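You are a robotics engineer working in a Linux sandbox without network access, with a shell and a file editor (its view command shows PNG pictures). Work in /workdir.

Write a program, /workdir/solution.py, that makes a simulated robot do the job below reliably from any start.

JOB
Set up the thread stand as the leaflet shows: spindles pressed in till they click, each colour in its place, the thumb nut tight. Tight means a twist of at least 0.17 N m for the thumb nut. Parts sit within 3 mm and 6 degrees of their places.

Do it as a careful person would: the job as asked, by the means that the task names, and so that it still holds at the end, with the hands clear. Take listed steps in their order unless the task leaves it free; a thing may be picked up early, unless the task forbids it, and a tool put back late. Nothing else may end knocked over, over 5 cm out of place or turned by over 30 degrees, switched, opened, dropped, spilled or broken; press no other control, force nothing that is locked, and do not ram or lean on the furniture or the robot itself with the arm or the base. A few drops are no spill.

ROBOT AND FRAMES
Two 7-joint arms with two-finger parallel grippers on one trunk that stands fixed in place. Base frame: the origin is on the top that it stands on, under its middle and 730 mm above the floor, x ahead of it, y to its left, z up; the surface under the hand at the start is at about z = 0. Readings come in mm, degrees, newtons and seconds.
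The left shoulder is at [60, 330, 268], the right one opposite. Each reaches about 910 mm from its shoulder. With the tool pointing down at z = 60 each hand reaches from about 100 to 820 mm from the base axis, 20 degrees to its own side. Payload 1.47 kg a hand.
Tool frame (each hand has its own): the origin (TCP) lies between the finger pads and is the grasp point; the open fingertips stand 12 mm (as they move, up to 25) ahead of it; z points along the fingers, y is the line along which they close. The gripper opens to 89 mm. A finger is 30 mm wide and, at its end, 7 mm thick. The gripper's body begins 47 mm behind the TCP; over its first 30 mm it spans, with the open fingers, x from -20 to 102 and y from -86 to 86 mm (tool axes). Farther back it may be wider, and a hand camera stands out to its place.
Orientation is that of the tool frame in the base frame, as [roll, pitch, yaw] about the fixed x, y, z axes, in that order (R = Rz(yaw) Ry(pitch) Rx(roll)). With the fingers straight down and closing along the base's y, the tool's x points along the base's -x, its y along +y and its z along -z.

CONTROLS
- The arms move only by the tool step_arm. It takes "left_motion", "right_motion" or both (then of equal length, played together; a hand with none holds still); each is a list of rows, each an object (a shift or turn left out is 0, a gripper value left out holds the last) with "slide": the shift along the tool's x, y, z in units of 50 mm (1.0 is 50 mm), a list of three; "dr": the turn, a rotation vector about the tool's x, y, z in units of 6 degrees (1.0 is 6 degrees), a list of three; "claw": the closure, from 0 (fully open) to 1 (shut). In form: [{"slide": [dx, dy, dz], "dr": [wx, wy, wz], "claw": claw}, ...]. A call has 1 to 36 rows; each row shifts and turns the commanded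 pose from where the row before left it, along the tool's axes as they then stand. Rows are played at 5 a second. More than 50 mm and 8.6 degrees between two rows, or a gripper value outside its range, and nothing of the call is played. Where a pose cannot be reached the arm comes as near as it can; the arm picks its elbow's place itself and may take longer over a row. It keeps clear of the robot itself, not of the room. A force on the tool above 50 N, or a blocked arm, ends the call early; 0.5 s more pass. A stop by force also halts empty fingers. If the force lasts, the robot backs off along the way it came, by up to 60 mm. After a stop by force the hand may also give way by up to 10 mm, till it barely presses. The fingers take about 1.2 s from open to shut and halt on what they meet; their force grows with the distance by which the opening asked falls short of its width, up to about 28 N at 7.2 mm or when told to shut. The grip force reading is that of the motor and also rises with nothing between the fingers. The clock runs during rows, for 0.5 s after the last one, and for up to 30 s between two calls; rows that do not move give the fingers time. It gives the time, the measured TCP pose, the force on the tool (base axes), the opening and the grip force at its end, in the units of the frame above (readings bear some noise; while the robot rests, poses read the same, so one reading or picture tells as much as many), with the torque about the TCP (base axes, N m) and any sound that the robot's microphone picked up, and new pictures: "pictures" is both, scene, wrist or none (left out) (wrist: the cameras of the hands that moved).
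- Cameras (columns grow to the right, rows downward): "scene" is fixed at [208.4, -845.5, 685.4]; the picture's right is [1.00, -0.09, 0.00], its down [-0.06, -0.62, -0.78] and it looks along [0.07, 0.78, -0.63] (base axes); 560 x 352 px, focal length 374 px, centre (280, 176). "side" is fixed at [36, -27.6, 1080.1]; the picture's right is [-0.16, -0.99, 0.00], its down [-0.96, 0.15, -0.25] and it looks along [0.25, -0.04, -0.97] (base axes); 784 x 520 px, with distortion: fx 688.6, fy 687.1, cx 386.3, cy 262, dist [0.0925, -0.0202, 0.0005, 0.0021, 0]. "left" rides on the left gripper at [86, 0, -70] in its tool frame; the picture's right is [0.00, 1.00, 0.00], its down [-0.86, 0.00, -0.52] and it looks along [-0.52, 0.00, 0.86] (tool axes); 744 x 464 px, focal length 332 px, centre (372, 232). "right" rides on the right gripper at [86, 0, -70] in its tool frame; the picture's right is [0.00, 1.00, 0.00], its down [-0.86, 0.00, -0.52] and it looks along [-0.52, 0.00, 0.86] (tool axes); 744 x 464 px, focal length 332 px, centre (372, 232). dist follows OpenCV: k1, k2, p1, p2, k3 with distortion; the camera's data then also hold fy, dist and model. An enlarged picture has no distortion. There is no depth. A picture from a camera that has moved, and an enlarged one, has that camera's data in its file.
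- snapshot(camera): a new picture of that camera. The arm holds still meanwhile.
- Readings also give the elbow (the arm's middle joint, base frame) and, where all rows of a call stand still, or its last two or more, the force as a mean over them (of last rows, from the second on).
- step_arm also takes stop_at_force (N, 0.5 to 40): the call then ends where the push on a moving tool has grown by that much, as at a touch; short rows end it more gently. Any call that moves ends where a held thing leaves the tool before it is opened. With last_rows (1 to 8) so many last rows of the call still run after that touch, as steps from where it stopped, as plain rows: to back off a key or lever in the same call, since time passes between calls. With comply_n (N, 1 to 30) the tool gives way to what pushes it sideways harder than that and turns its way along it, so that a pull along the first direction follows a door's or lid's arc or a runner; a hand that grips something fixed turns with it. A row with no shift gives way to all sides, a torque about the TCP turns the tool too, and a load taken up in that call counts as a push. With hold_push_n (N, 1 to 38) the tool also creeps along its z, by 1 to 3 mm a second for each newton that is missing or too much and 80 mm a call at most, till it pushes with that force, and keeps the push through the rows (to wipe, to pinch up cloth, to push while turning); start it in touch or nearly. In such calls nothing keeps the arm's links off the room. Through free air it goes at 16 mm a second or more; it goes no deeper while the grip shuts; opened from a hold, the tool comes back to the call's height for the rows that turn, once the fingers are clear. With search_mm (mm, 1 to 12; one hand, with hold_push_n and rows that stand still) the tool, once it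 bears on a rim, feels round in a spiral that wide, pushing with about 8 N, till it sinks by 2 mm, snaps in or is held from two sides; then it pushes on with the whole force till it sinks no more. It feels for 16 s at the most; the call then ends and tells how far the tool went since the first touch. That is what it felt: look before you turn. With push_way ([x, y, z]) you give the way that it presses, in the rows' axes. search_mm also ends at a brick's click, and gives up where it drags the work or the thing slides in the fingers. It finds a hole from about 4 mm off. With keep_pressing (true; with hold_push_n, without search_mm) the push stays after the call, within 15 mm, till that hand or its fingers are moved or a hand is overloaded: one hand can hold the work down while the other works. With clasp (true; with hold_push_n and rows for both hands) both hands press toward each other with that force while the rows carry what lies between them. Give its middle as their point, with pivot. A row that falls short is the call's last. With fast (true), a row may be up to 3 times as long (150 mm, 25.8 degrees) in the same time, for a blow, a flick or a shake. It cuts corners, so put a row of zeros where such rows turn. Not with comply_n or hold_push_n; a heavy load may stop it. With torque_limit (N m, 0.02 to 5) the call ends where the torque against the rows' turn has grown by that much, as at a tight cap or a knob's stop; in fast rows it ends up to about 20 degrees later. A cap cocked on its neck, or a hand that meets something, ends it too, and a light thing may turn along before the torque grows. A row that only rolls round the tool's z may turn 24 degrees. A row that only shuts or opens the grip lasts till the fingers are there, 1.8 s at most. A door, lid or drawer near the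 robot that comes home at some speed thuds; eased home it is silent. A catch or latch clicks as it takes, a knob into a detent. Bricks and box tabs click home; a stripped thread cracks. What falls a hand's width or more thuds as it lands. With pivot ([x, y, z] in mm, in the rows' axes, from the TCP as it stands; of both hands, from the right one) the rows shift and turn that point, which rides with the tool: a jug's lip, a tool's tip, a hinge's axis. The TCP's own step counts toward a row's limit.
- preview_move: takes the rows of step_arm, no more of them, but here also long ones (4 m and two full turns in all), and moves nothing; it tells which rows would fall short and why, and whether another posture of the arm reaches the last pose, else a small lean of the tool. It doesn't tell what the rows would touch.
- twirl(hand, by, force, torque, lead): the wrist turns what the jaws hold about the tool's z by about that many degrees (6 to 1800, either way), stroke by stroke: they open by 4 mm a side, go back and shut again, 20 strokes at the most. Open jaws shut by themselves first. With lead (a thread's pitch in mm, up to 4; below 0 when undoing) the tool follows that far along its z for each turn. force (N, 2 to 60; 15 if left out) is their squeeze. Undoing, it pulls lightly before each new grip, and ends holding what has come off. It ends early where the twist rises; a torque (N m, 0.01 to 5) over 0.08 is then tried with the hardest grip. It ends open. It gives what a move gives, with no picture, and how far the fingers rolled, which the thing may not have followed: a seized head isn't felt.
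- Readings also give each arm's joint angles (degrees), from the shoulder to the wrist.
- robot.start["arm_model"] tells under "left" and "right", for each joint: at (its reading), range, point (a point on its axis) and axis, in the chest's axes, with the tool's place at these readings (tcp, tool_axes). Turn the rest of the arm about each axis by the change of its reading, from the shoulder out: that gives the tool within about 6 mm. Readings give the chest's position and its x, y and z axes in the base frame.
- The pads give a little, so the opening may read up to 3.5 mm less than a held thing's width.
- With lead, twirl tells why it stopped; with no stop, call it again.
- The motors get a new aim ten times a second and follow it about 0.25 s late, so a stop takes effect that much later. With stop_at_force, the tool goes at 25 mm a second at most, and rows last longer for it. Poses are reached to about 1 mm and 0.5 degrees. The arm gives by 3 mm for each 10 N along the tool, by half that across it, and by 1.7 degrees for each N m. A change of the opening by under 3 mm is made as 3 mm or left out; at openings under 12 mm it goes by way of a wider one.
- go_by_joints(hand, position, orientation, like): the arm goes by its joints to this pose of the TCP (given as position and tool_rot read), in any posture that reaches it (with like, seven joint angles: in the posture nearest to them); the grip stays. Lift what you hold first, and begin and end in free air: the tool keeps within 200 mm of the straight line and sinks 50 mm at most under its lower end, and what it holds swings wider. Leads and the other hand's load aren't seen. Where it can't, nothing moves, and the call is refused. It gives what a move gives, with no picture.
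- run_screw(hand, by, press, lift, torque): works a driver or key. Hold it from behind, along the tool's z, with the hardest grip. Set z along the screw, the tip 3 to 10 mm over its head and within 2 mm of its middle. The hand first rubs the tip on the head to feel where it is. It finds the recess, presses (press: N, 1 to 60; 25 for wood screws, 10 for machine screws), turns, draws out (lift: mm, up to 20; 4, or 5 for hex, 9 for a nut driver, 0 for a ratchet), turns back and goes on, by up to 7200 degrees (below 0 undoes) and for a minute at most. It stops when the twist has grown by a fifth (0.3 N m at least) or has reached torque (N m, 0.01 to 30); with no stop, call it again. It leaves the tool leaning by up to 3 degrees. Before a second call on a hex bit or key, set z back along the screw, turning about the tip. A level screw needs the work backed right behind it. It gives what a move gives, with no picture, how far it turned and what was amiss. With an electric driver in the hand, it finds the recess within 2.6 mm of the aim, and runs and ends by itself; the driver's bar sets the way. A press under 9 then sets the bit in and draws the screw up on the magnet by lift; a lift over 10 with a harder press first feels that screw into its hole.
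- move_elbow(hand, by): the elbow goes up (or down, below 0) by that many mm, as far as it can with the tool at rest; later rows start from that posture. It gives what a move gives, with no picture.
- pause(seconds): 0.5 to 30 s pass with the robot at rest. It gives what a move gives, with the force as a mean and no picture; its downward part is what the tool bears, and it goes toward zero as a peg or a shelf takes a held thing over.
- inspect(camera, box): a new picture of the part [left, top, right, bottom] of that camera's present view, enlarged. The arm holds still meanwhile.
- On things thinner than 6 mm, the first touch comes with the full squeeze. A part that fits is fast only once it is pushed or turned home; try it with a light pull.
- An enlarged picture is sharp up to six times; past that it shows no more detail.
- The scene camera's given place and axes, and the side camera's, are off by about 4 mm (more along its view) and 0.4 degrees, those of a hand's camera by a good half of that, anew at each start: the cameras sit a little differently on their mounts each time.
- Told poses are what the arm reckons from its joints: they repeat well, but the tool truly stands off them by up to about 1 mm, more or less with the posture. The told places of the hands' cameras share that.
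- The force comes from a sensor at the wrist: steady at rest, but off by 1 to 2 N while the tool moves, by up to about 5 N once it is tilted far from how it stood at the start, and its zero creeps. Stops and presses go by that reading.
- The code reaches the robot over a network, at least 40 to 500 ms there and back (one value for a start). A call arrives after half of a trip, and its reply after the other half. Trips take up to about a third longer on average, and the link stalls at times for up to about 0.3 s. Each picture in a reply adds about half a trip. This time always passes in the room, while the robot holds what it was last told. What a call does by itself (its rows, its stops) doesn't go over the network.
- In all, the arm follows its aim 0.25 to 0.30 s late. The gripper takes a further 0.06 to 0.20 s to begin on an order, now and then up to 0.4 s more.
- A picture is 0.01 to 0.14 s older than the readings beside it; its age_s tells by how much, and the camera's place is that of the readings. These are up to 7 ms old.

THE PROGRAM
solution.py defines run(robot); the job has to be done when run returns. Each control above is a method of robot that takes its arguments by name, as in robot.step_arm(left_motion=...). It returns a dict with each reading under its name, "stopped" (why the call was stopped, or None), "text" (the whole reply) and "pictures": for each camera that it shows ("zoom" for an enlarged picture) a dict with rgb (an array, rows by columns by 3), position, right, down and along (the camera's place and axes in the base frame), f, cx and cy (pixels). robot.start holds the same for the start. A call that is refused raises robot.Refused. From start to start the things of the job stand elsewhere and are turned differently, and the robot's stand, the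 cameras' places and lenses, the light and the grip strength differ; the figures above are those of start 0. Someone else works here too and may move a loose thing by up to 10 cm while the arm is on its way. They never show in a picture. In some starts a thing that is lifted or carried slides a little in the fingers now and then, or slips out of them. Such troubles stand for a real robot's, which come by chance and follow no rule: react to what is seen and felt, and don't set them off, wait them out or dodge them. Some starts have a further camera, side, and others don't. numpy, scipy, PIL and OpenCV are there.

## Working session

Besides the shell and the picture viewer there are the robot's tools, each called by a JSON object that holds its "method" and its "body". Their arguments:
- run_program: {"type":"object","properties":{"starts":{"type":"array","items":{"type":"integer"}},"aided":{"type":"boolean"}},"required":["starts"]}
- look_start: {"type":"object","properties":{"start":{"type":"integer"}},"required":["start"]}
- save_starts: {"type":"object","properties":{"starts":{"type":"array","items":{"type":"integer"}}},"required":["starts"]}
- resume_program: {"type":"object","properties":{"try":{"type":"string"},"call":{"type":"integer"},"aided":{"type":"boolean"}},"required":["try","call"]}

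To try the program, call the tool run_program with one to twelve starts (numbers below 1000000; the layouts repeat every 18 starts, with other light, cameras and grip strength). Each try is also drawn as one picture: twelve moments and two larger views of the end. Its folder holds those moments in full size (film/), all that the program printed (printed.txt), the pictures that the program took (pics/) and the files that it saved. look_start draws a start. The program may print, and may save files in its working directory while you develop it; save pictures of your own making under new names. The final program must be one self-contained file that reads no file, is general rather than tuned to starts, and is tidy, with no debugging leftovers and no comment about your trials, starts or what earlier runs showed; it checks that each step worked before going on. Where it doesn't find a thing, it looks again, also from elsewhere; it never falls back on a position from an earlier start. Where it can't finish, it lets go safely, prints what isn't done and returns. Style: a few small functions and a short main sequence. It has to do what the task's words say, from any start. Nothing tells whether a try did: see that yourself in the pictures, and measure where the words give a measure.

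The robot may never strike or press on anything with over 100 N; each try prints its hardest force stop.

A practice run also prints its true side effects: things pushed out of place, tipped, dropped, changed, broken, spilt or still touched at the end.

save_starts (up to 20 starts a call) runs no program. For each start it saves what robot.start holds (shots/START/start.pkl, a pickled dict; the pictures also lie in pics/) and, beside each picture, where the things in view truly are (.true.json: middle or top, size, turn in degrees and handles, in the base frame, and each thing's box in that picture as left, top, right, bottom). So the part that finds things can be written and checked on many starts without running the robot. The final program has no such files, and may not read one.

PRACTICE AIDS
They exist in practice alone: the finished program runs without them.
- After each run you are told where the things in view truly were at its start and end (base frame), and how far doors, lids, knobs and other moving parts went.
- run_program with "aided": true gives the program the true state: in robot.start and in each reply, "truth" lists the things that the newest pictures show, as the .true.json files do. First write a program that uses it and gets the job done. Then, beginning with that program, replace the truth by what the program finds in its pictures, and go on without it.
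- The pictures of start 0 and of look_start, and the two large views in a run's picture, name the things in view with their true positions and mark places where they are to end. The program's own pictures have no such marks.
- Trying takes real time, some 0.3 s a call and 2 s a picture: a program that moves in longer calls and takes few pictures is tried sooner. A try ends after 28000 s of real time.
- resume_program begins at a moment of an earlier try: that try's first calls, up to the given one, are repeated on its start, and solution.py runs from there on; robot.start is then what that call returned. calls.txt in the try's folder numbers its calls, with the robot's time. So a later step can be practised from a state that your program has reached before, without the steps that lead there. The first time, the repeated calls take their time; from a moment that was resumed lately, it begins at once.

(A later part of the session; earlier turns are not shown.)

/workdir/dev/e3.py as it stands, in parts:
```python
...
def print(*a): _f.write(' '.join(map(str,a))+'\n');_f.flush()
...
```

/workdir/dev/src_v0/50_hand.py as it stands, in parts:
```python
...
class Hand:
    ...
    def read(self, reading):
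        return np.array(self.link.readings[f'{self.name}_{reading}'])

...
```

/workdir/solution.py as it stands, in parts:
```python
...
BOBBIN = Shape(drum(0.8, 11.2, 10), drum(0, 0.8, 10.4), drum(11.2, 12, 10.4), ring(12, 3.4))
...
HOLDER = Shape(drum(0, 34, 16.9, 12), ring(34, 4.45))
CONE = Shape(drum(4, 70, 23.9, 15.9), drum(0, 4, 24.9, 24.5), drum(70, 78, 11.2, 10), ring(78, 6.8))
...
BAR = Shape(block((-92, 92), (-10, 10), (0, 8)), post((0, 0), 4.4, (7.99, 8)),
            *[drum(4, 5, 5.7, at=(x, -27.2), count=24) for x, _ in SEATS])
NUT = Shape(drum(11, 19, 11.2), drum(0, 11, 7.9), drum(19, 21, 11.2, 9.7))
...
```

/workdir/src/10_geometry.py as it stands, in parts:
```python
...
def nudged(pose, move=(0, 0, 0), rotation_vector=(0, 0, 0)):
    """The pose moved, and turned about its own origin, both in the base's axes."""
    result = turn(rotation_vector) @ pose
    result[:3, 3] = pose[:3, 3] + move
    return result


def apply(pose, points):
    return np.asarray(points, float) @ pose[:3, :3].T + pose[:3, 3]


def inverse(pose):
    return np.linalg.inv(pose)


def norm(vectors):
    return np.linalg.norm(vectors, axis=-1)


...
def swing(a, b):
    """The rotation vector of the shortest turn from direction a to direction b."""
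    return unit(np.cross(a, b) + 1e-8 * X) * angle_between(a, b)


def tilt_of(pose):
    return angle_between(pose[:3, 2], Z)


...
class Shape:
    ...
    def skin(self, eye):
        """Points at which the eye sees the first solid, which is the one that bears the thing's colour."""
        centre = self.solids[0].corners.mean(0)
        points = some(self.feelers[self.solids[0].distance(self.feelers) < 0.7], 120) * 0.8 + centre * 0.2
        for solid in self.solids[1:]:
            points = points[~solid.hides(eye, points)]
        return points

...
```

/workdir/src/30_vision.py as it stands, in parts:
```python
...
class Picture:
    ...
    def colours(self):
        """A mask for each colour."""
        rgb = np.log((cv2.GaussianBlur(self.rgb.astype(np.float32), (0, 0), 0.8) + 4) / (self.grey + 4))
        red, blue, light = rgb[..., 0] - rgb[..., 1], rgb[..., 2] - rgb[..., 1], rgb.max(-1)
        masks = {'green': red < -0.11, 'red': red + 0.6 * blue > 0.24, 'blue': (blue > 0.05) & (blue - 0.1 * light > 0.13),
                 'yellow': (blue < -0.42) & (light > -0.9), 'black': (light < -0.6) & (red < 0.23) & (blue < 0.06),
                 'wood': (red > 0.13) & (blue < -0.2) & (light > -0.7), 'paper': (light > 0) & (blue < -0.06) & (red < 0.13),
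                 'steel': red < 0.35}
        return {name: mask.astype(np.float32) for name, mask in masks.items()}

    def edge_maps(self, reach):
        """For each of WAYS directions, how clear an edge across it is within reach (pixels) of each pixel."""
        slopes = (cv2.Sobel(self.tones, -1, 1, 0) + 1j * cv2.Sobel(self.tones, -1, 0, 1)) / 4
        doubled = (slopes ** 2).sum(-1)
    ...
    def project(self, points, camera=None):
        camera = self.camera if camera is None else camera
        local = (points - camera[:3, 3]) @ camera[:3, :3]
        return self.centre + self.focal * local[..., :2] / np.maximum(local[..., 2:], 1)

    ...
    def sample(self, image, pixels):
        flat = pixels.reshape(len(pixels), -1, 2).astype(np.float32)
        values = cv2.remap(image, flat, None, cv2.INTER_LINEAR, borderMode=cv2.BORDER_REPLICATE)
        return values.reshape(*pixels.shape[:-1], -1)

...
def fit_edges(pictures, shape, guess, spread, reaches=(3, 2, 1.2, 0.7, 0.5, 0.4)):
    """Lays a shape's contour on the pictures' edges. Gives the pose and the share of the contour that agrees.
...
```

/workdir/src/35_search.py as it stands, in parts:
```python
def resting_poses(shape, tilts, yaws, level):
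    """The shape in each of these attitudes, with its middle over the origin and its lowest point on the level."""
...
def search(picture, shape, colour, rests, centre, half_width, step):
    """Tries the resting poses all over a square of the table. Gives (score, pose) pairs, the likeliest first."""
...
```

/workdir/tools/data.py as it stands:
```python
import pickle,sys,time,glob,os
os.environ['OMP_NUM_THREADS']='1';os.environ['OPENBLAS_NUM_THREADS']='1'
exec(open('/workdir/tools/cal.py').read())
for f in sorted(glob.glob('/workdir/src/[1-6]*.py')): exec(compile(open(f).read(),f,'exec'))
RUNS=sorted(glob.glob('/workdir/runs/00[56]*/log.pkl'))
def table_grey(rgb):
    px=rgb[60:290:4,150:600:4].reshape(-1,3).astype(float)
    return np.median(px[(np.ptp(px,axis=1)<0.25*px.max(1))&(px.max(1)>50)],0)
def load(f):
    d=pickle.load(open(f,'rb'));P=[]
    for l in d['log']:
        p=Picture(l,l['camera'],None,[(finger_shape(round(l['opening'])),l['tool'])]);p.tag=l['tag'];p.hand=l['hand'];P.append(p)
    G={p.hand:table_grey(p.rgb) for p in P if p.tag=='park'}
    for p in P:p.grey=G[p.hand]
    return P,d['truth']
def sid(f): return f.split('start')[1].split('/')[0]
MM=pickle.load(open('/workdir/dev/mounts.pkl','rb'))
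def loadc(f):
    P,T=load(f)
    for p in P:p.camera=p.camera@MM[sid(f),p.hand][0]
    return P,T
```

View /workdir/view/a.png

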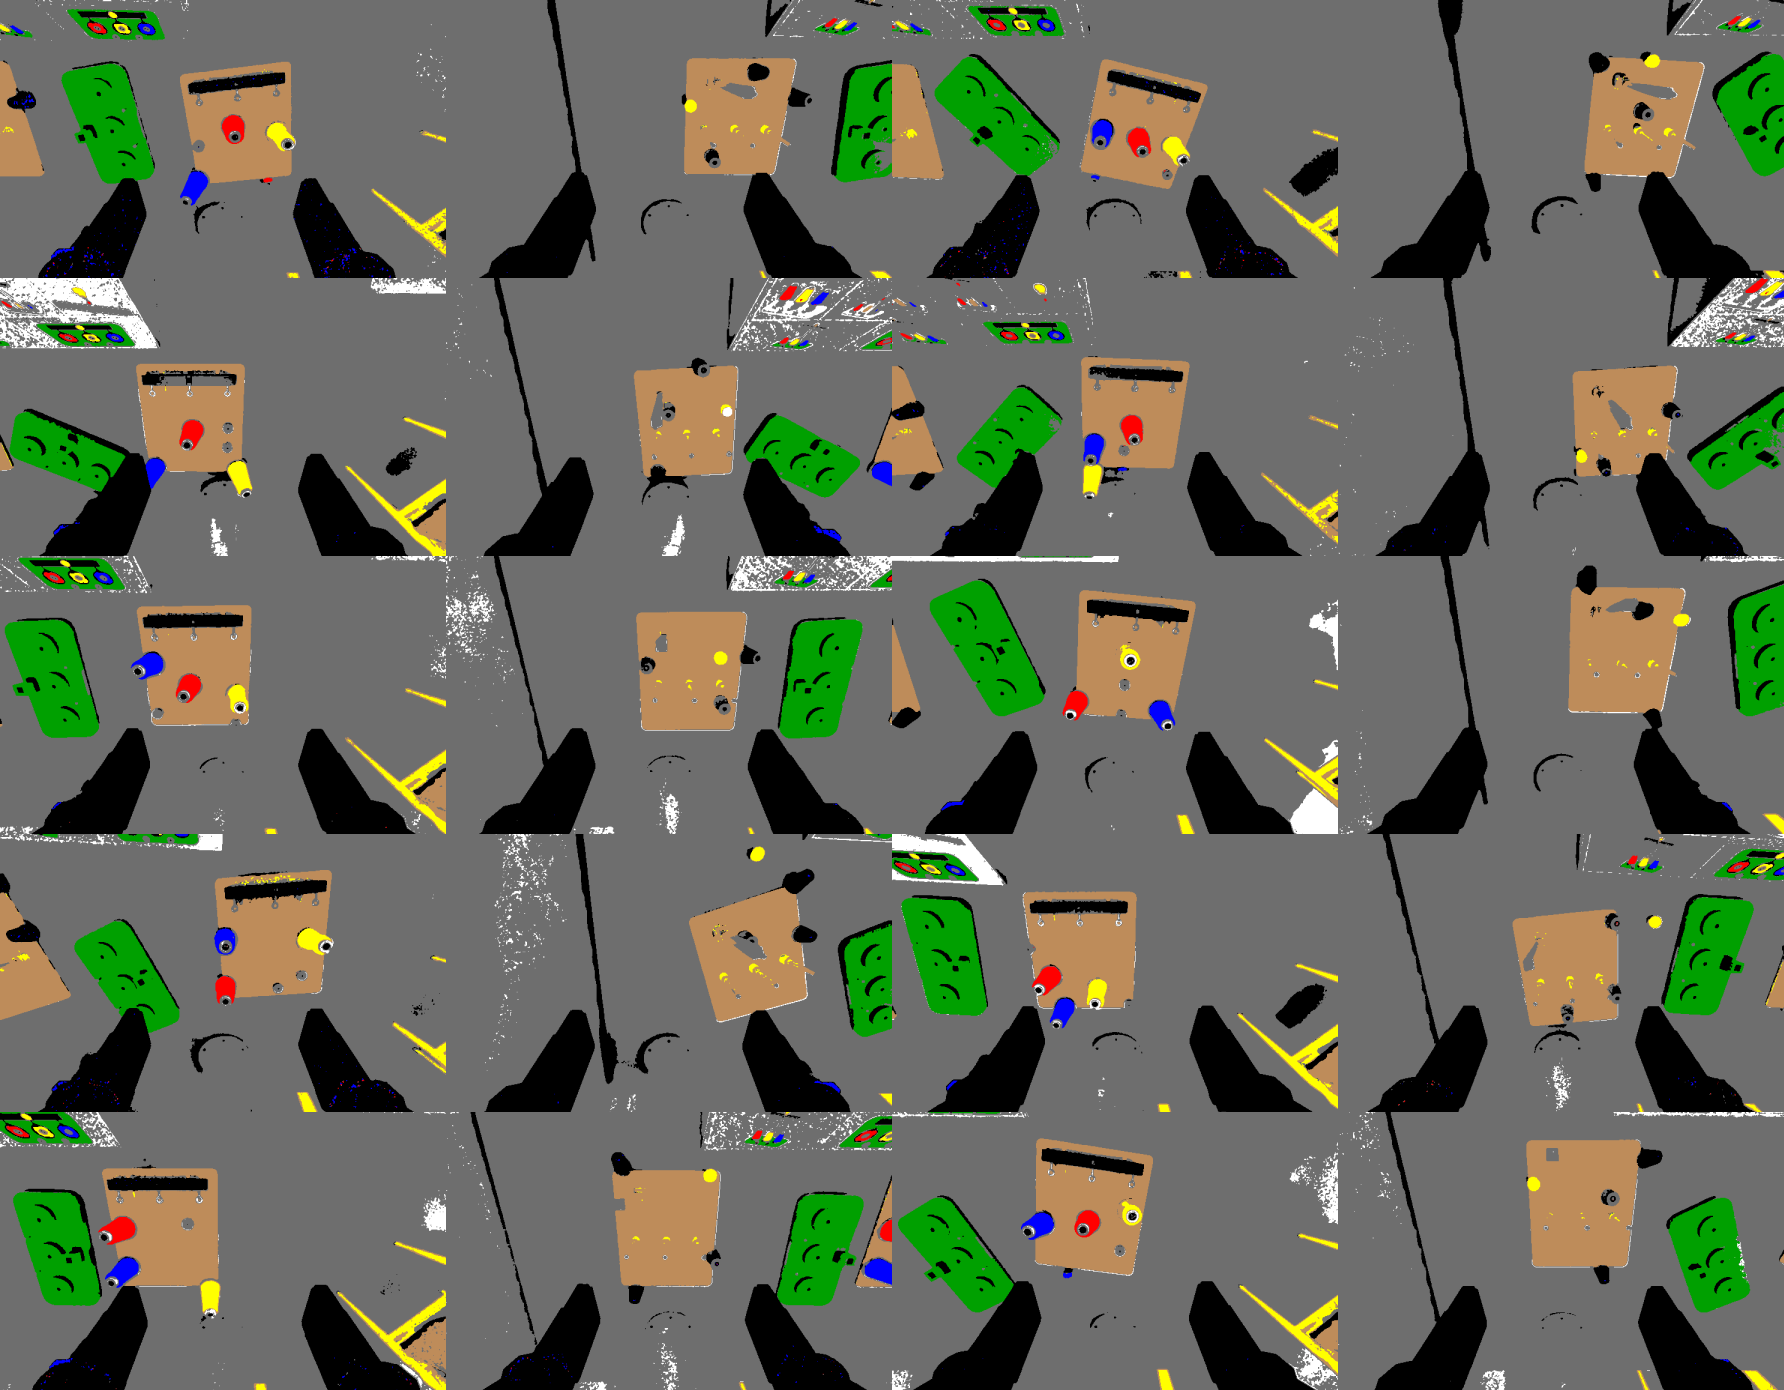

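```bash
cd /workdir && python - <<'E'
p='src/30_vision.py';s=open(p).read()
a=s.index("        masks = {");b=s.index("        return {name: mask")
s=s[:a]+'''        masks = {'green': red < -0.11,
                 'red': red + 0.6 * blue > 0.24,
                 'blue': (blue > 0.05) & (blue - 0.1 * light > 0.13),
                 'yellow': (blue < -0.42) & (light > -0.9) | (blue < -0.15) & (light > 0.35),
                 'black': (light < -0.5) & (red < 0.23) & (blue < 0.08),
                 'wood': (red > 0.13) & (blue < -0.2) & (light > -0.7),
                 'paper': (light > 0) & (blue < -0.025) & (red < 0.13),
                 'steel': red < 0.35}
'''+s[b:]
open(p,'w').write(s)
E
cat > dev/t3.py <<'E'
exec(open('/workdir/tools/data.py').read())
def rr(sh,tilts,step,level=4):
    return resting_poses(sh,tilts,lambda t:np.linspace(0,360,1+int(np.sin(np.radians(t))*sh.radius*4/step),endpoint=False),level)
K={'red thread cone':(CONE,'red',rr(CONE,[0,16,98],4),4),'yellow thread cone':(CONE,'yellow',rr(CONE,[0,16,98],4),4),'blue thread cone':(CONE,'blue',rr(CONE,[0,16,98],4),4),
'cone holder':(HOLDER,'black',rr(HOLDER,[0,20,98,180],3),3),'thumb nut':(NUT,'yellow',rr(NUT,[0,25,75,180],2),2),
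'red bobbin':(BOBBIN,'red',rr(BOBBIN,[0,30,90],2),2),'blue bobbin':(BOBBIN,'blue',rr(BOBBIN,[0,30,90],2),2),'bobbin':(BOBBIN,'steel',rr(BOBBIN,[0,30,90],2),2),
'thread guide bar':(BAR,'black',resting_poses(BAR,[0],lambda t:range(0,360,4),14),5)}
print({k:len(v[2]) for k,v in K.items()})
for f in RUNS[int(sys.argv[1])::2]:
    P,T=loadc(f)
    for p in P:
        if p.tag!='park':continue
        for n,(sh,col,rests,step) in K.items():
            if (p.hand=='left')!=(n in('cone holder','thumb nut')): continue
            t0=time.time()
            F=search(p,sh,col,rests,np.array([330,230 if p.hand=='left' else -330,0.]),200,step)
            keep=[]
            for sc,pose in F:
                c=apply(pose,sh.middle)
                if all(norm(c-k[1])>sh.radius*.9 for k in keep): keep.append((sc,c,pose))
                if len(keep)>5:break
            tr=[t for t in T if n in t['name']]
            def lab(c,pose):
                t=min(tr,key=lambda t:norm(c-t['centre']))
                return '*(%d,%d/%d)'%(norm(c-t['centre']),tilt_of(pose),t['tilt']) if norm(c-t['centre'])<20 else ''
            print(sid(f),n[:12].ljust(12),'%.1fs'%(time.time()-t0),*['%.2f'%sc+lab(c,pose) for sc,c,pose in keep])
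E
python dev/t3.py 0 > /tmp/o0 & python dev/t3.py 1 > /tmp/o1; wait; cat /tmp/o0 /tmp/o1 | sort -k2,3 -s
```

```text
0 blue bobbin  1.3s 0.54 0.54 0.51 0.44 0.42 0.38
22 blue bobbin  0.8s 0.58 0.53 0.30 0.29 0.26 0.25
26 blue bobbin  0.8s 0.45 0.45 0.44 0.34 0.34 0.31
30 blue bobbin  0.7s 0.48 0.46 0.43 0.40 0.36 0.35
33 blue bobbin  0.5s 0.59 0.38 0.35 0.30 0.29 0.29
35 blue bobbin  0.8s 0.46 0.45 0.43 0.41 0.40 0.40
21 blue bobbin  1.3s 0.57*(5,29/28) 0.52 0.50 0.44 0.43 0.40
25 blue bobbin  1.0s 0.50 0.49 0.48 0.48 0.44 0.44
28 blue bobbin  0.7s 0.40 0.39 0.36 0.36 0.33 0.32
31 blue bobbin  0.7s 0.53 0.42 0.42 0.40 0.38 0.35
34 blue bobbin  0.8s 0.54*(5,90/90) 0.49 0.45 0.36 0.34 0.33
0 blue thread  1.3s 0.81*(3,16/17) 0.26 0.21 0.17 0.08 0.05
22 blue thread  0.7s 0.48*(15,16/0) 0.20 0.17
26 blue thread  0.7s 0.83*(5,0/0) 0.20
30 blue thread  0.7s 0.75*(5,0/0) 0.19 0.11
33 blue thread  0.5s 0.85*(6,0/0)
35 blue thread  0.8s 0.89*(5,0/0) 0.16 0.11 0.10
21 blue thread  1.1s 0.86*(4,0/0) 0.21
25 blue thread  1.0s 0.92*(4,0/0) 0.21 0.19
28 blue thread  0.8s 0.87*(4,0/0) 0.03
31 blue thread  0.8s 0.86*(5,0/0) 0.20 0.14 0.13 0.06
34 blue thread  0.9s 0.86*(4,0/0) 0.05
0 bobbin       17.9s 0.80 0.79 0.76*(4,29/0) 0.75 0.74 0.72
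21 bobbin       18.2s 0.85 0.84 0.79 0.79 0.78 0.75
30 bobbin       18.5s 0.76 0.74 0.71 0.69*(4,0/0) 0.66*(4,0/0) 0.60
26 bobbin       18.6s 0.82 0.81 0.79 0.79 0.77 0.76
33 bobbin       18.7s 0.83*(3,29/0) 0.82 0.82 0.80 0.80 0.79
22 bobbin       18.8s 0.78 0.77 0.77 0.76 0.75 0.74
35 bobbin       18.9s 0.82*(2,29/0) 0.77 0.76 0.76 0.75 0.72
31 bobbin       18.9s 0.84 0.82 0.82 0.80 0.79 0.75
34 bobbin       18.9s 0.79*(2,29/0) 0.77 0.76 0.70 0.70 0.68
25 bobbin       19.0s 0.89 0.89 0.88 0.87 0.83 0.81
28 bobbin       19.0s 0.78 0.77*(1,29/0) 0.73*(2,29/0) 0.65 0.64 0.62
0 cone holder  2.1s 0.93*(5,0/0) 0.88*(5,20/16) 0.82*(5,0/0) 0.55 0.45 0.42
22 cone holder  2.3s 0.82*(6,180/0) 0.74*(6,0/0) 0.50*(5,0/0) 0.45 0.44 0.43
26 cone holder  2.3s 0.88*(5,20/18) 0.86*(4,0/0) 0.66*(4,0/0) 0.52 0.52 0.43
30 cone holder  1.8s 0.93*(5,0/0) 0.81*(4,20/26) 0.45 0.42 0.42 0.40
33 cone holder  2.2s 0.90*(6,20/18) 0.79*(3,20/21) 0.77*(4,0/0) 0.60 0.48 0.43
35 cone holder  2.5s 0.90*(4,0/0) 0.71*(4,0/0) 0.53*(5,98/0) 0.47 0.45 0.43
21 cone holder  2.4s 0.86*(7,20/17) 0.84*(4,0/0) 0.82*(5,0/0) 0.50 0.45 0.43
25 cone holder  2.5s 0.94*(5,0/0) 0.91*(5,0/0) 0.62 0.52 0.46 0.44
28 cone holder  1.9s 0.79*(3,20/24) 0.78*(4,0/0) 0.77*(4,20/22) 0.46 0.45 0.44
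31 cone holder  2.7s 0.75*(4,0/0) 0.68*(6,0/0) 0.61*(4,0/0) 0.47 0.43 0.42
34 cone holder  2.1s 0.89*(5,20/17) 0.87*(5,20/18) 0.85*(4,0/0) 0.58 0.48 0.43
0 red bobbin   0.9s 0.51 0.50 0.49 0.43 0.36*(4,29/34) 0.33
22 red bobbin   0.7s 0.56 0.48 0.46 0.45 0.41 0.35
26 red bobbin   0.6s 0.56 0.45 0.42 0.41 0.39 0.28
30 red bobbin   0.7s 0.44 0.41 0.40 0.40 0.38 0.36
33 red bobbin   0.5s 0.39 0.32 0.29 0.27 0.24 0.18
35 red bobbin   0.6s 0.51 0.40 0.39 0.38 0.37 0.30
21 red bobbin   0.9s 0.53 0.49 0.41 0.39 0.37 0.32
25 red bobbin   0.9s 0.65 0.51 0.47 0.41 0.40 0.36
28 red bobbin   0.6s 0.44 0.43 0.42 0.39 0.38 0.32
31 red bobbin   0.7s 0.44 0.44 0.41 0.34 0.33 0.32
34 red bobbin   0.6s 0.54 0.46 0.42 0.39 0.36 0.32
0 red thread c 1.1s 0.79*(5,0/0) 0.25 0.21 0.04
22 red thread c 0.7s 0.90*(4,0/0) 0.12
26 red thread c 0.6s 0.88*(4,0/0)
30 red thread c 0.7s 0.82*(4,0/0) 0.13 0.12 0.08
33 red thread c 0.5s 0.78*(4,0/0) 0.08
35 red thread c 0.8s 0.88*(4,0/0) 0.05
21 red thread c 1.0s 0.83*(4,0/0) 0.20 0.11
25 red thread c 0.9s 0.91*(4,0/0) 0.21 0.12 0.08
28 red thread c 0.7s 0.92*(4,0/0) 0.11 0.06 0.04
31 red thread c 0.8s 0.91*(4,0/0)
34 red thread c 0.7s 0.87*(4,0/0) 0.13
{'red thread cone': 60, 'yellow thread cone': 60, 'blue thread cone': 60, 'cone holder': 46, 'thumb nut': 43, 'red bobbin': 37, 'blue bobbin': 37, 'bobbin': 37, 'thread guide bar': 90}
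{'red thread cone': 60, 'yellow thread cone': 60, 'blue thread cone': 60, 'cone holder': 46, 'thumb nut': 43, 'red bobbin': 37, 'blue bobbin': 37, 'bobbin': 37, 'thread guide bar': 90}
0 thread guide 5.0s 0.80*(7,0/0) 0.53 0.53 0.29 0.28 0.27
22 thread guide 5.0s 0.75*(7,0/0) 0.56 0.53 0.42 0.28 0.23
26 thread guide 4.6s 0.81*(7,0/0) 0.53 0.49 0.34 0.24 0.21
30 thread guide 5.7s 0.61*(9,0/0) 0.53 0.50 0.36 0.33 0.29
33 thread guide 4.2s 0.68*(8,0/0) 0.53 0.52 0.29 0.29 0.28
35 thread guide 5.3s 0.81*(7,0/0) 0.52 0.51 0.32 0.30 0.28
21 thread guide 5.4s 0.69 0.51 0.50 0.39 0.27 0.25
25 thread guide 4.9s 0.85*(7,0/0) 0.57 0.51 0.31 0.28 0.27
28 thread guide 5.3s 0.69*(8,0/0) 0.52 0.50 0.35 0.25 0.21
31 thread guide 4.6s 0.75*(7,0/0) 0.55 0.48 0.34 0.26 0.17
34 thread guide 4.7s 0.67*(7,0/0) 0.50 0.48 0.33 0.31 0.26
0 thumb nut    1.1s 0.81*(4,25/0) 0.43 0.35 0.28 0.26 0.21
22 thumb nut    1.3s 0.74*(5,0/0) 0.58 0.36 0.29 0.28 0.26
26 thumb nut    2.4s 0.85*(4,25/0) 0.36 0.29 0.27 0.22 0.20*(12,75/0)
30 thumb nut    1.4s 0.80*(3,0/0) 0.34 0.32 0.28 0.24 0.20
33 thumb nut    2.7s 0.81*(4,25/0) 0.35 0.33 0.31 0.29 0.25
35 thumb nut    1.6s 0.68*(5,0/0) 0.60 0.38 0.31 0.30 0.23
21 thumb nut    1.2s 0.74*(5,0/0) 0.38 0.34 0.29 0.27 0.22
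25 thumb nut    1.0s 0.79*(5,0/0) 0.32 0.31 0.30 0.22 0.14
28 thumb nut    0.8s 0.78*(6,0/0) 0.31 0.21 0.17 0.16 0.12
31 thumb nut    2.5s 0.83*(4,0/0) 0.34 0.34 0.30 0.30 0.30
34 thumb nut    1.2s 0.78*(3,25/0) 0.24 0.19*(13,75/0) 0.18 0.17 0.16
0 yellow threa 0.9s 0.68*(4,0/0) 0.21 0.03
22 yellow threa 0.8s 0.80*(4,16/17) 0.27 0.20
26 yellow threa 0.7s 0.72*(4,0/0)
30 yellow threa 0.9s 0.72*(5,0/0) 0.10 0.09 0.07
33 yellow threa 0.9s 0.85*(4,16/16) 0.21 0.09
35 yellow threa 0.8s 0.77*(4,0/0) 0.16 0.13 0.07
21 yellow threa 1.1s 0.70*(5,0/0) 0.22 0.15 0.12 0.09 0.04
25 yellow threa 0.8s 0.67*(5,16/14) 0.20 0.15 0.15 0.11
28 yellow threa 0.5s 0.58*(4,0/0)
31 yellow threa 0.8s 0.83*(4,0/0)
34 yellow threa 0.5s 0.67*(5,0/0)
```

```bash
cd /workdir && cat > dev/t4.py <<'E'
exec(open('/workdir/dev/t3.py').read().split('print({k')[0])
LEVELS=np.array([0,8,20,32.])
def settle(p,sh,pose):
    if tilt_of(pose)<6:
        c=apply(pose,sh.middle);pose=nudged(pose,(0,0,0),swing(pose[:3,2],Z));pose=nudged(pose,c-apply(pose,sh.middle))
    low=apply(pose,sh.corners)[:,2].min();d=LEVELS[np.abs(LEVELS-low).argmin()]-low
    ray=apply(pose,sh.middle)-p.eye
    return nudged(pose,ray*d/ray[2]),d
rng=np.random.default_rng(0)
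ims=[]
for f in RUNS[int(sys.argv[1])::2]:
    P,T=loadc(f)
    for p in P:
        if p.tag not in K:continue
        sh,col,rests,step=K[p.tag]
        t=min([t for t in T if t['name']==p.tag],key=lambda t:norm(p.project(np.array(t['centre']))-p.size/2))
        t0=time.time()
        F=search(p,sh,col,rests,np.array(t['centre'])+rng.normal(0,3,3),14,step)
        R=[]
        for sc,pose in F[:3]:
            pose,ag=fit_edges([p],sh,pose,[4,4,4,8,8,3],(4,2.5,1.5,.9,.6,.5))
            R.append((ag,sc,pose))
        if not R: print(sid(f),p.tag,'NONE');continue
        ag,sc,pose=max(R,key=lambda r:r[0])
        p2,d=settle(p,sh,pose)
        sk=p.project(apply(pose,sh.skin(apply(inverse(pose),p.eye))))
        share=p.sample(p.colours[col],sk).mean() if len(sk) else 0
        print(sid(f),p.tag[:12].ljust(12),'%.1fs sc %.2f ag'%(time.time()-t0,sc),np.round([r[0] for r in R],2),'col %.2f(%d)'%(share,len(sk)),'tilt %.1f/%d dz %.1f'%(tilt_of(pose),t['tilt'],d),(apply(p2,sh.middle)-t['centre']).round(1))
E
python dev/t4.py 0 > /tmp/o0 & python dev/t4.py 1 > /tmp/o1; wait; cat /tmp/o0 /tmp/o1 | sort -k2,3 -s > /tmp/o; wc -l /tmp/o; python - <<'E'
import re,collections,numpy as np
D=collections.defaultdict(list)
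for l in open('/tmp/o'):
    if 'NONE' in l: print(l);continue
    m=re.match(r'(\d+) (.{12}) (\S+)s sc (\S+) ag \[(.*?)\] col (\S+)\((\d+)\) tilt (\S+)/(\d+) dz (\S+) \[(.*?)\]',l)
    ag=max(map(float,m[5].split()));e=np.array(list(map(float,m[11].split())))
    v=(float(m[4]),ag,float(m[6]),abs(float(m[8])-float(m[9])),float(m[10]),np.linalg.norm(e))
    D[m[2]].append(v)
    if ag<.55 or v[2]<.5 or v[3]>4 or abs(v[4])>3 or v[5]>3: print(l.strip())
for k,v in D.items(): print(k,*[np.percentile(c,[0,50,100]).round(2) for c in np.array(v).T])
E
```

```text
218 /tmp/o
0 blue bobbin  0.3s sc 0.56 ag [0.89 0.89 0.73] col 0.81(18) tilt 4.5/0 dz 1.3 [-0.9  0.4 -0.2]
0 blue bobbin  0.3s sc 0.92 ag [0.85 0.83 0.74] col 0.93(14) tilt 2.1/0 dz 3.1 [-0.5 -0.  -0.2]
22 blue bobbin  0.3s sc 0.93 ag [0.88 0.69 0.71] col 0.77(16) tilt 0.4/0 dz -3.6 [-5.2 -0.  -8.2]
26 blue bobbin  0.3s sc 0.50 ag [0.76 0.89 0.58] col 0.80(17) tilt 4.2/0 dz 2.7 [ 0.6  1.  -0.2]
30 blue bobbin  0.3s sc 0.86 ag [0.89 0.49 0.67] col 0.86(14) tilt 1.1/0 dz 3.7 [ 0.8 -0.8 -0.2]
30 blue bobbin  0.3s sc 0.87 ag [0.78 0.49 0.66] col 0.83(15) tilt 1.5/0 dz -3.6 [-0.4 -5.4 -8.2]
33 blue bobbin  0.3s sc 0.86 ag [0.87 0.6  0.72] col 0.65(16) tilt 1.3/0 dz -4.0 [-5.2 -1.6 -8.2]
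33 blue bobbin  0.3s sc 0.96 ag [0.89 0.84 0.83] col 0.92(13) tilt 1.5/0 dz 3.1 [ 0.2 -0.3 -0.2]
35 blue bobbin  0.3s sc 0.84 ag [0.78 0.52 0.6 ] col 0.92(13) tilt 3.5/0 dz -1.7 [ 3.6 -3.8 -8.2]
28 blue bobbin  0.3s sc 0.78 ag [0.82 0.45 0.56] col 0.73(15) tilt 1.3/0 dz -3.8 [-4.6 -0.3 -8.2]
28 blue bobbin  0.3s sc 0.88 ag [0.75 0.64 0.6 ] col 0.80(14) tilt 2.4/0 dz -2.6 [ 1.8 -5.5 -8.2]
31 blue bobbin  0.3s sc 0.83 ag [0.79 0.36 0.7 ] col 0.57(16) tilt 0.6/0 dz -3.5 [-5.4  0.7 -8.2]
31 blue bobbin  0.3s sc 0.33 ag [0.57 0.2  0.21] col 0.26(23) tilt 1.9/0 dz 3.2 [-0.3 -1.2 -0.2]
33 blue thread  0.4s sc 0.92 ag [0.47 0.4  0.23] col 1.00(100) tilt 1.0/0 dz -0.9 [1.4 1.9 0. ]
33 blue thread  0.4s sc 0.88 ag [0.51 0.35 0.28] col 1.00(98) tilt 2.0/0 dz -2.6 [-1.7  1.2  0. ]
31 blue thread  0.4s sc 0.86 ag [0.51 0.4  0.36] col 1.00(98) tilt 1.8/0 dz -3.4 [-1.6  0.5  0. ]
35 cone holder NONE

28 cone holder  0.3s sc 0.35 ag [0.51 0.29 0.15] col 0.51(120) tilt 0.5/0 dz 1.5 [0.1 0.6 0. ]
22 red bobbin   0.3s sc 0.93 ag [0.89 0.52 0.6 ] col 0.82(16) tilt 1.7/0 dz -3.7 [-5.3 -0.1 -8.2]
22 red bobbin   0.3s sc 0.50 ag [0.77 0.84 0.44] col 0.90(17) tilt 4.2/0 dz 1.5 [-0.2 -0.1 -0.2]
26 red bobbin   0.3s sc 0.48 ag [0.8  0.84 0.68] col 0.80(17) tilt 4.7/0 dz 2.1 [ 0.2 -0.2 -0.2]
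26 red bobbin   0.3s sc 0.49 ag [0.75 0.88 0.73] col 0.77(18) tilt 4.7/0 dz 2.1 [ 0.1  0.1 -0.2]
30 red bobbin   0.3s sc 0.92 ag [0.74 0.63 0.48] col 0.75(16) tilt 1.2/0 dz -3.1 [-0.4 -5.4 -8.2]
35 red bobbin   0.3s sc 0.88 ag [0.78 0.53 0.44] col 0.88(22) tilt 2.0/0 dz 3.7 [ 0.2 -0.  -0.2]
21 red bobbin   0.3s sc 0.52 ag [0.82 0.85 0.59] col 0.87(17) tilt 4.3/0 dz 1.6 [-0.3 -0.4 -0.2]
21 red bobbin   0.3s sc 0.91 ag [0.76 0.54 0.53] col 0.93(14) tilt 1.8/0 dz -3.6 [-2.3 -5.6 -8.2]
25 red bobbin   0.3s sc 0.85 ag [0.82 0.47 0.67] col 0.84(16) tilt 1.4/0 dz 3.5 [-0.8 -0.7 -0.2]
25 red bobbin NONE

28 red bobbin   0.3s sc 0.86 ag [0.81 0.42 0.68] col 0.93(15) tilt 1.3/0 dz -3.9 [-4.4 -0.9 -8.2]
28 red bobbin   0.3s sc 0.98 ag [0.78 0.45 0.56] col 0.88(14) tilt 2.0/0 dz -3.0 [ 2.  -5.7 -8.2]
31 red bobbin   0.3s sc 0.85 ag [0.87 0.6  0.69] col 0.93(14) tilt 1.8/0 dz 3.5 [-0.   0.  -0.2]
34 red bobbin   0.3s sc 0.98 ag [0.89 0.75 0.68] col 0.85(15) tilt 1.5/0 dz -3.4 [-4.1  0.3 -8.2]
34 red bobbin   0.3s sc 0.89 ag [0.83 0.73 0.8 ] col 0.86(12) tilt 2.9/0 dz -1.7 [ 1.8 -4.5 -8.2]
22 thread guide 0.4s sc 0.65 ag [0.39 0.38 0.29] col 0.72(120) tilt 1.0/0 dz -0.1 [ 0.7 -0.4 -1. ]
35 thread guide 0.4s sc 0.78 ag [0.81 0.77 0.24] col 0.99(120) tilt 5.7/0 dz 0.6 [ 0.5  0.7 -1. ]
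30 thumb nut    0.3s sc 0.84 ag [0.59 0.42 0.43] col 0.93(14) tilt 1.1/0 dz -3.4 [ 1.   0.5 -0.4]
21 thumb nut    0.4s sc 0.86 ag [0.54 0.38 0.52] col 1.00(13) tilt 0.5/0 dz -1.0 [ 0.1 -0.7 -0.4]
31 thumb nut    0.3s sc 0.83 ag [0.64 0.38 0.47] col 1.00(13) tilt 1.1/0 dz -3.1 [ 0.2  0.1 -0.4]
0 yellow threa 0.4s sc 0.85 ag [0.45 0.36 0.33] col 0.89(102) tilt 0.3/0 dz 1.3 [ 1.3 -1.7  0. ]
blue bobbin  [0.33 0.84 0.96] [0.57 0.82 0.93] [0.26 0.85 0.96] [0.   1.45 4.5 ] [-4.  -0.3  3.7] [ 0.3   1.11 10.04]
blue thread  [0.81 0.92 0.97] [0.47 0.86 0.89] [0.98 1.   1.  ] [0.  0.3 3.8] [-3.4 -0.4  0.6] [0.1  0.92 2.61]
cone holder  [0.35 0.84 0.95] [0.51 0.97 1.  ] [0.51 0.99 1.  ] [0.  0.4 1.1] [-2.3  0.   1.5] [0.   0.71 1.24]
red bobbin   [0.48 0.86 0.98] [0.74 0.84 0.9 ] [0.75 0.88 1.  ] [0.2 1.5 4.7] [-3.9  1.1  3.7] [ 0.2   0.55 10.19]
red thread c [0.86 0.92 0.95] [0.64 0.84 0.89] [0.98 1.   1.  ] [0.  0.2 2.3] [-1.1  -0.15  0.7 ] [0.14 0.58 1.  ]
thread guide [0.63 0.8  0.91] [0.39 0.88 0.95] [0.6  0.98 1.  ] [0.8  2.65 5.7 ] [-0.7   0.45  2.5 ] [1.   1.23 1.6 ]
thumb nut    [0.78 0.84 0.94] [0.54 0.63 0.69] [0.93 1.   1.  ] [0.5 0.7 1.1] [-3.4 -0.3  1.9] [0.41 0.75 1.19]
yellow threa [0.74 0.88 0.94] [0.45 0.79 0.89] [0.89 0.99 1.  ] [0.  0.2 1.9] [-1.    0.25  1.3 ] [0.36 0.72 2.14]
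```

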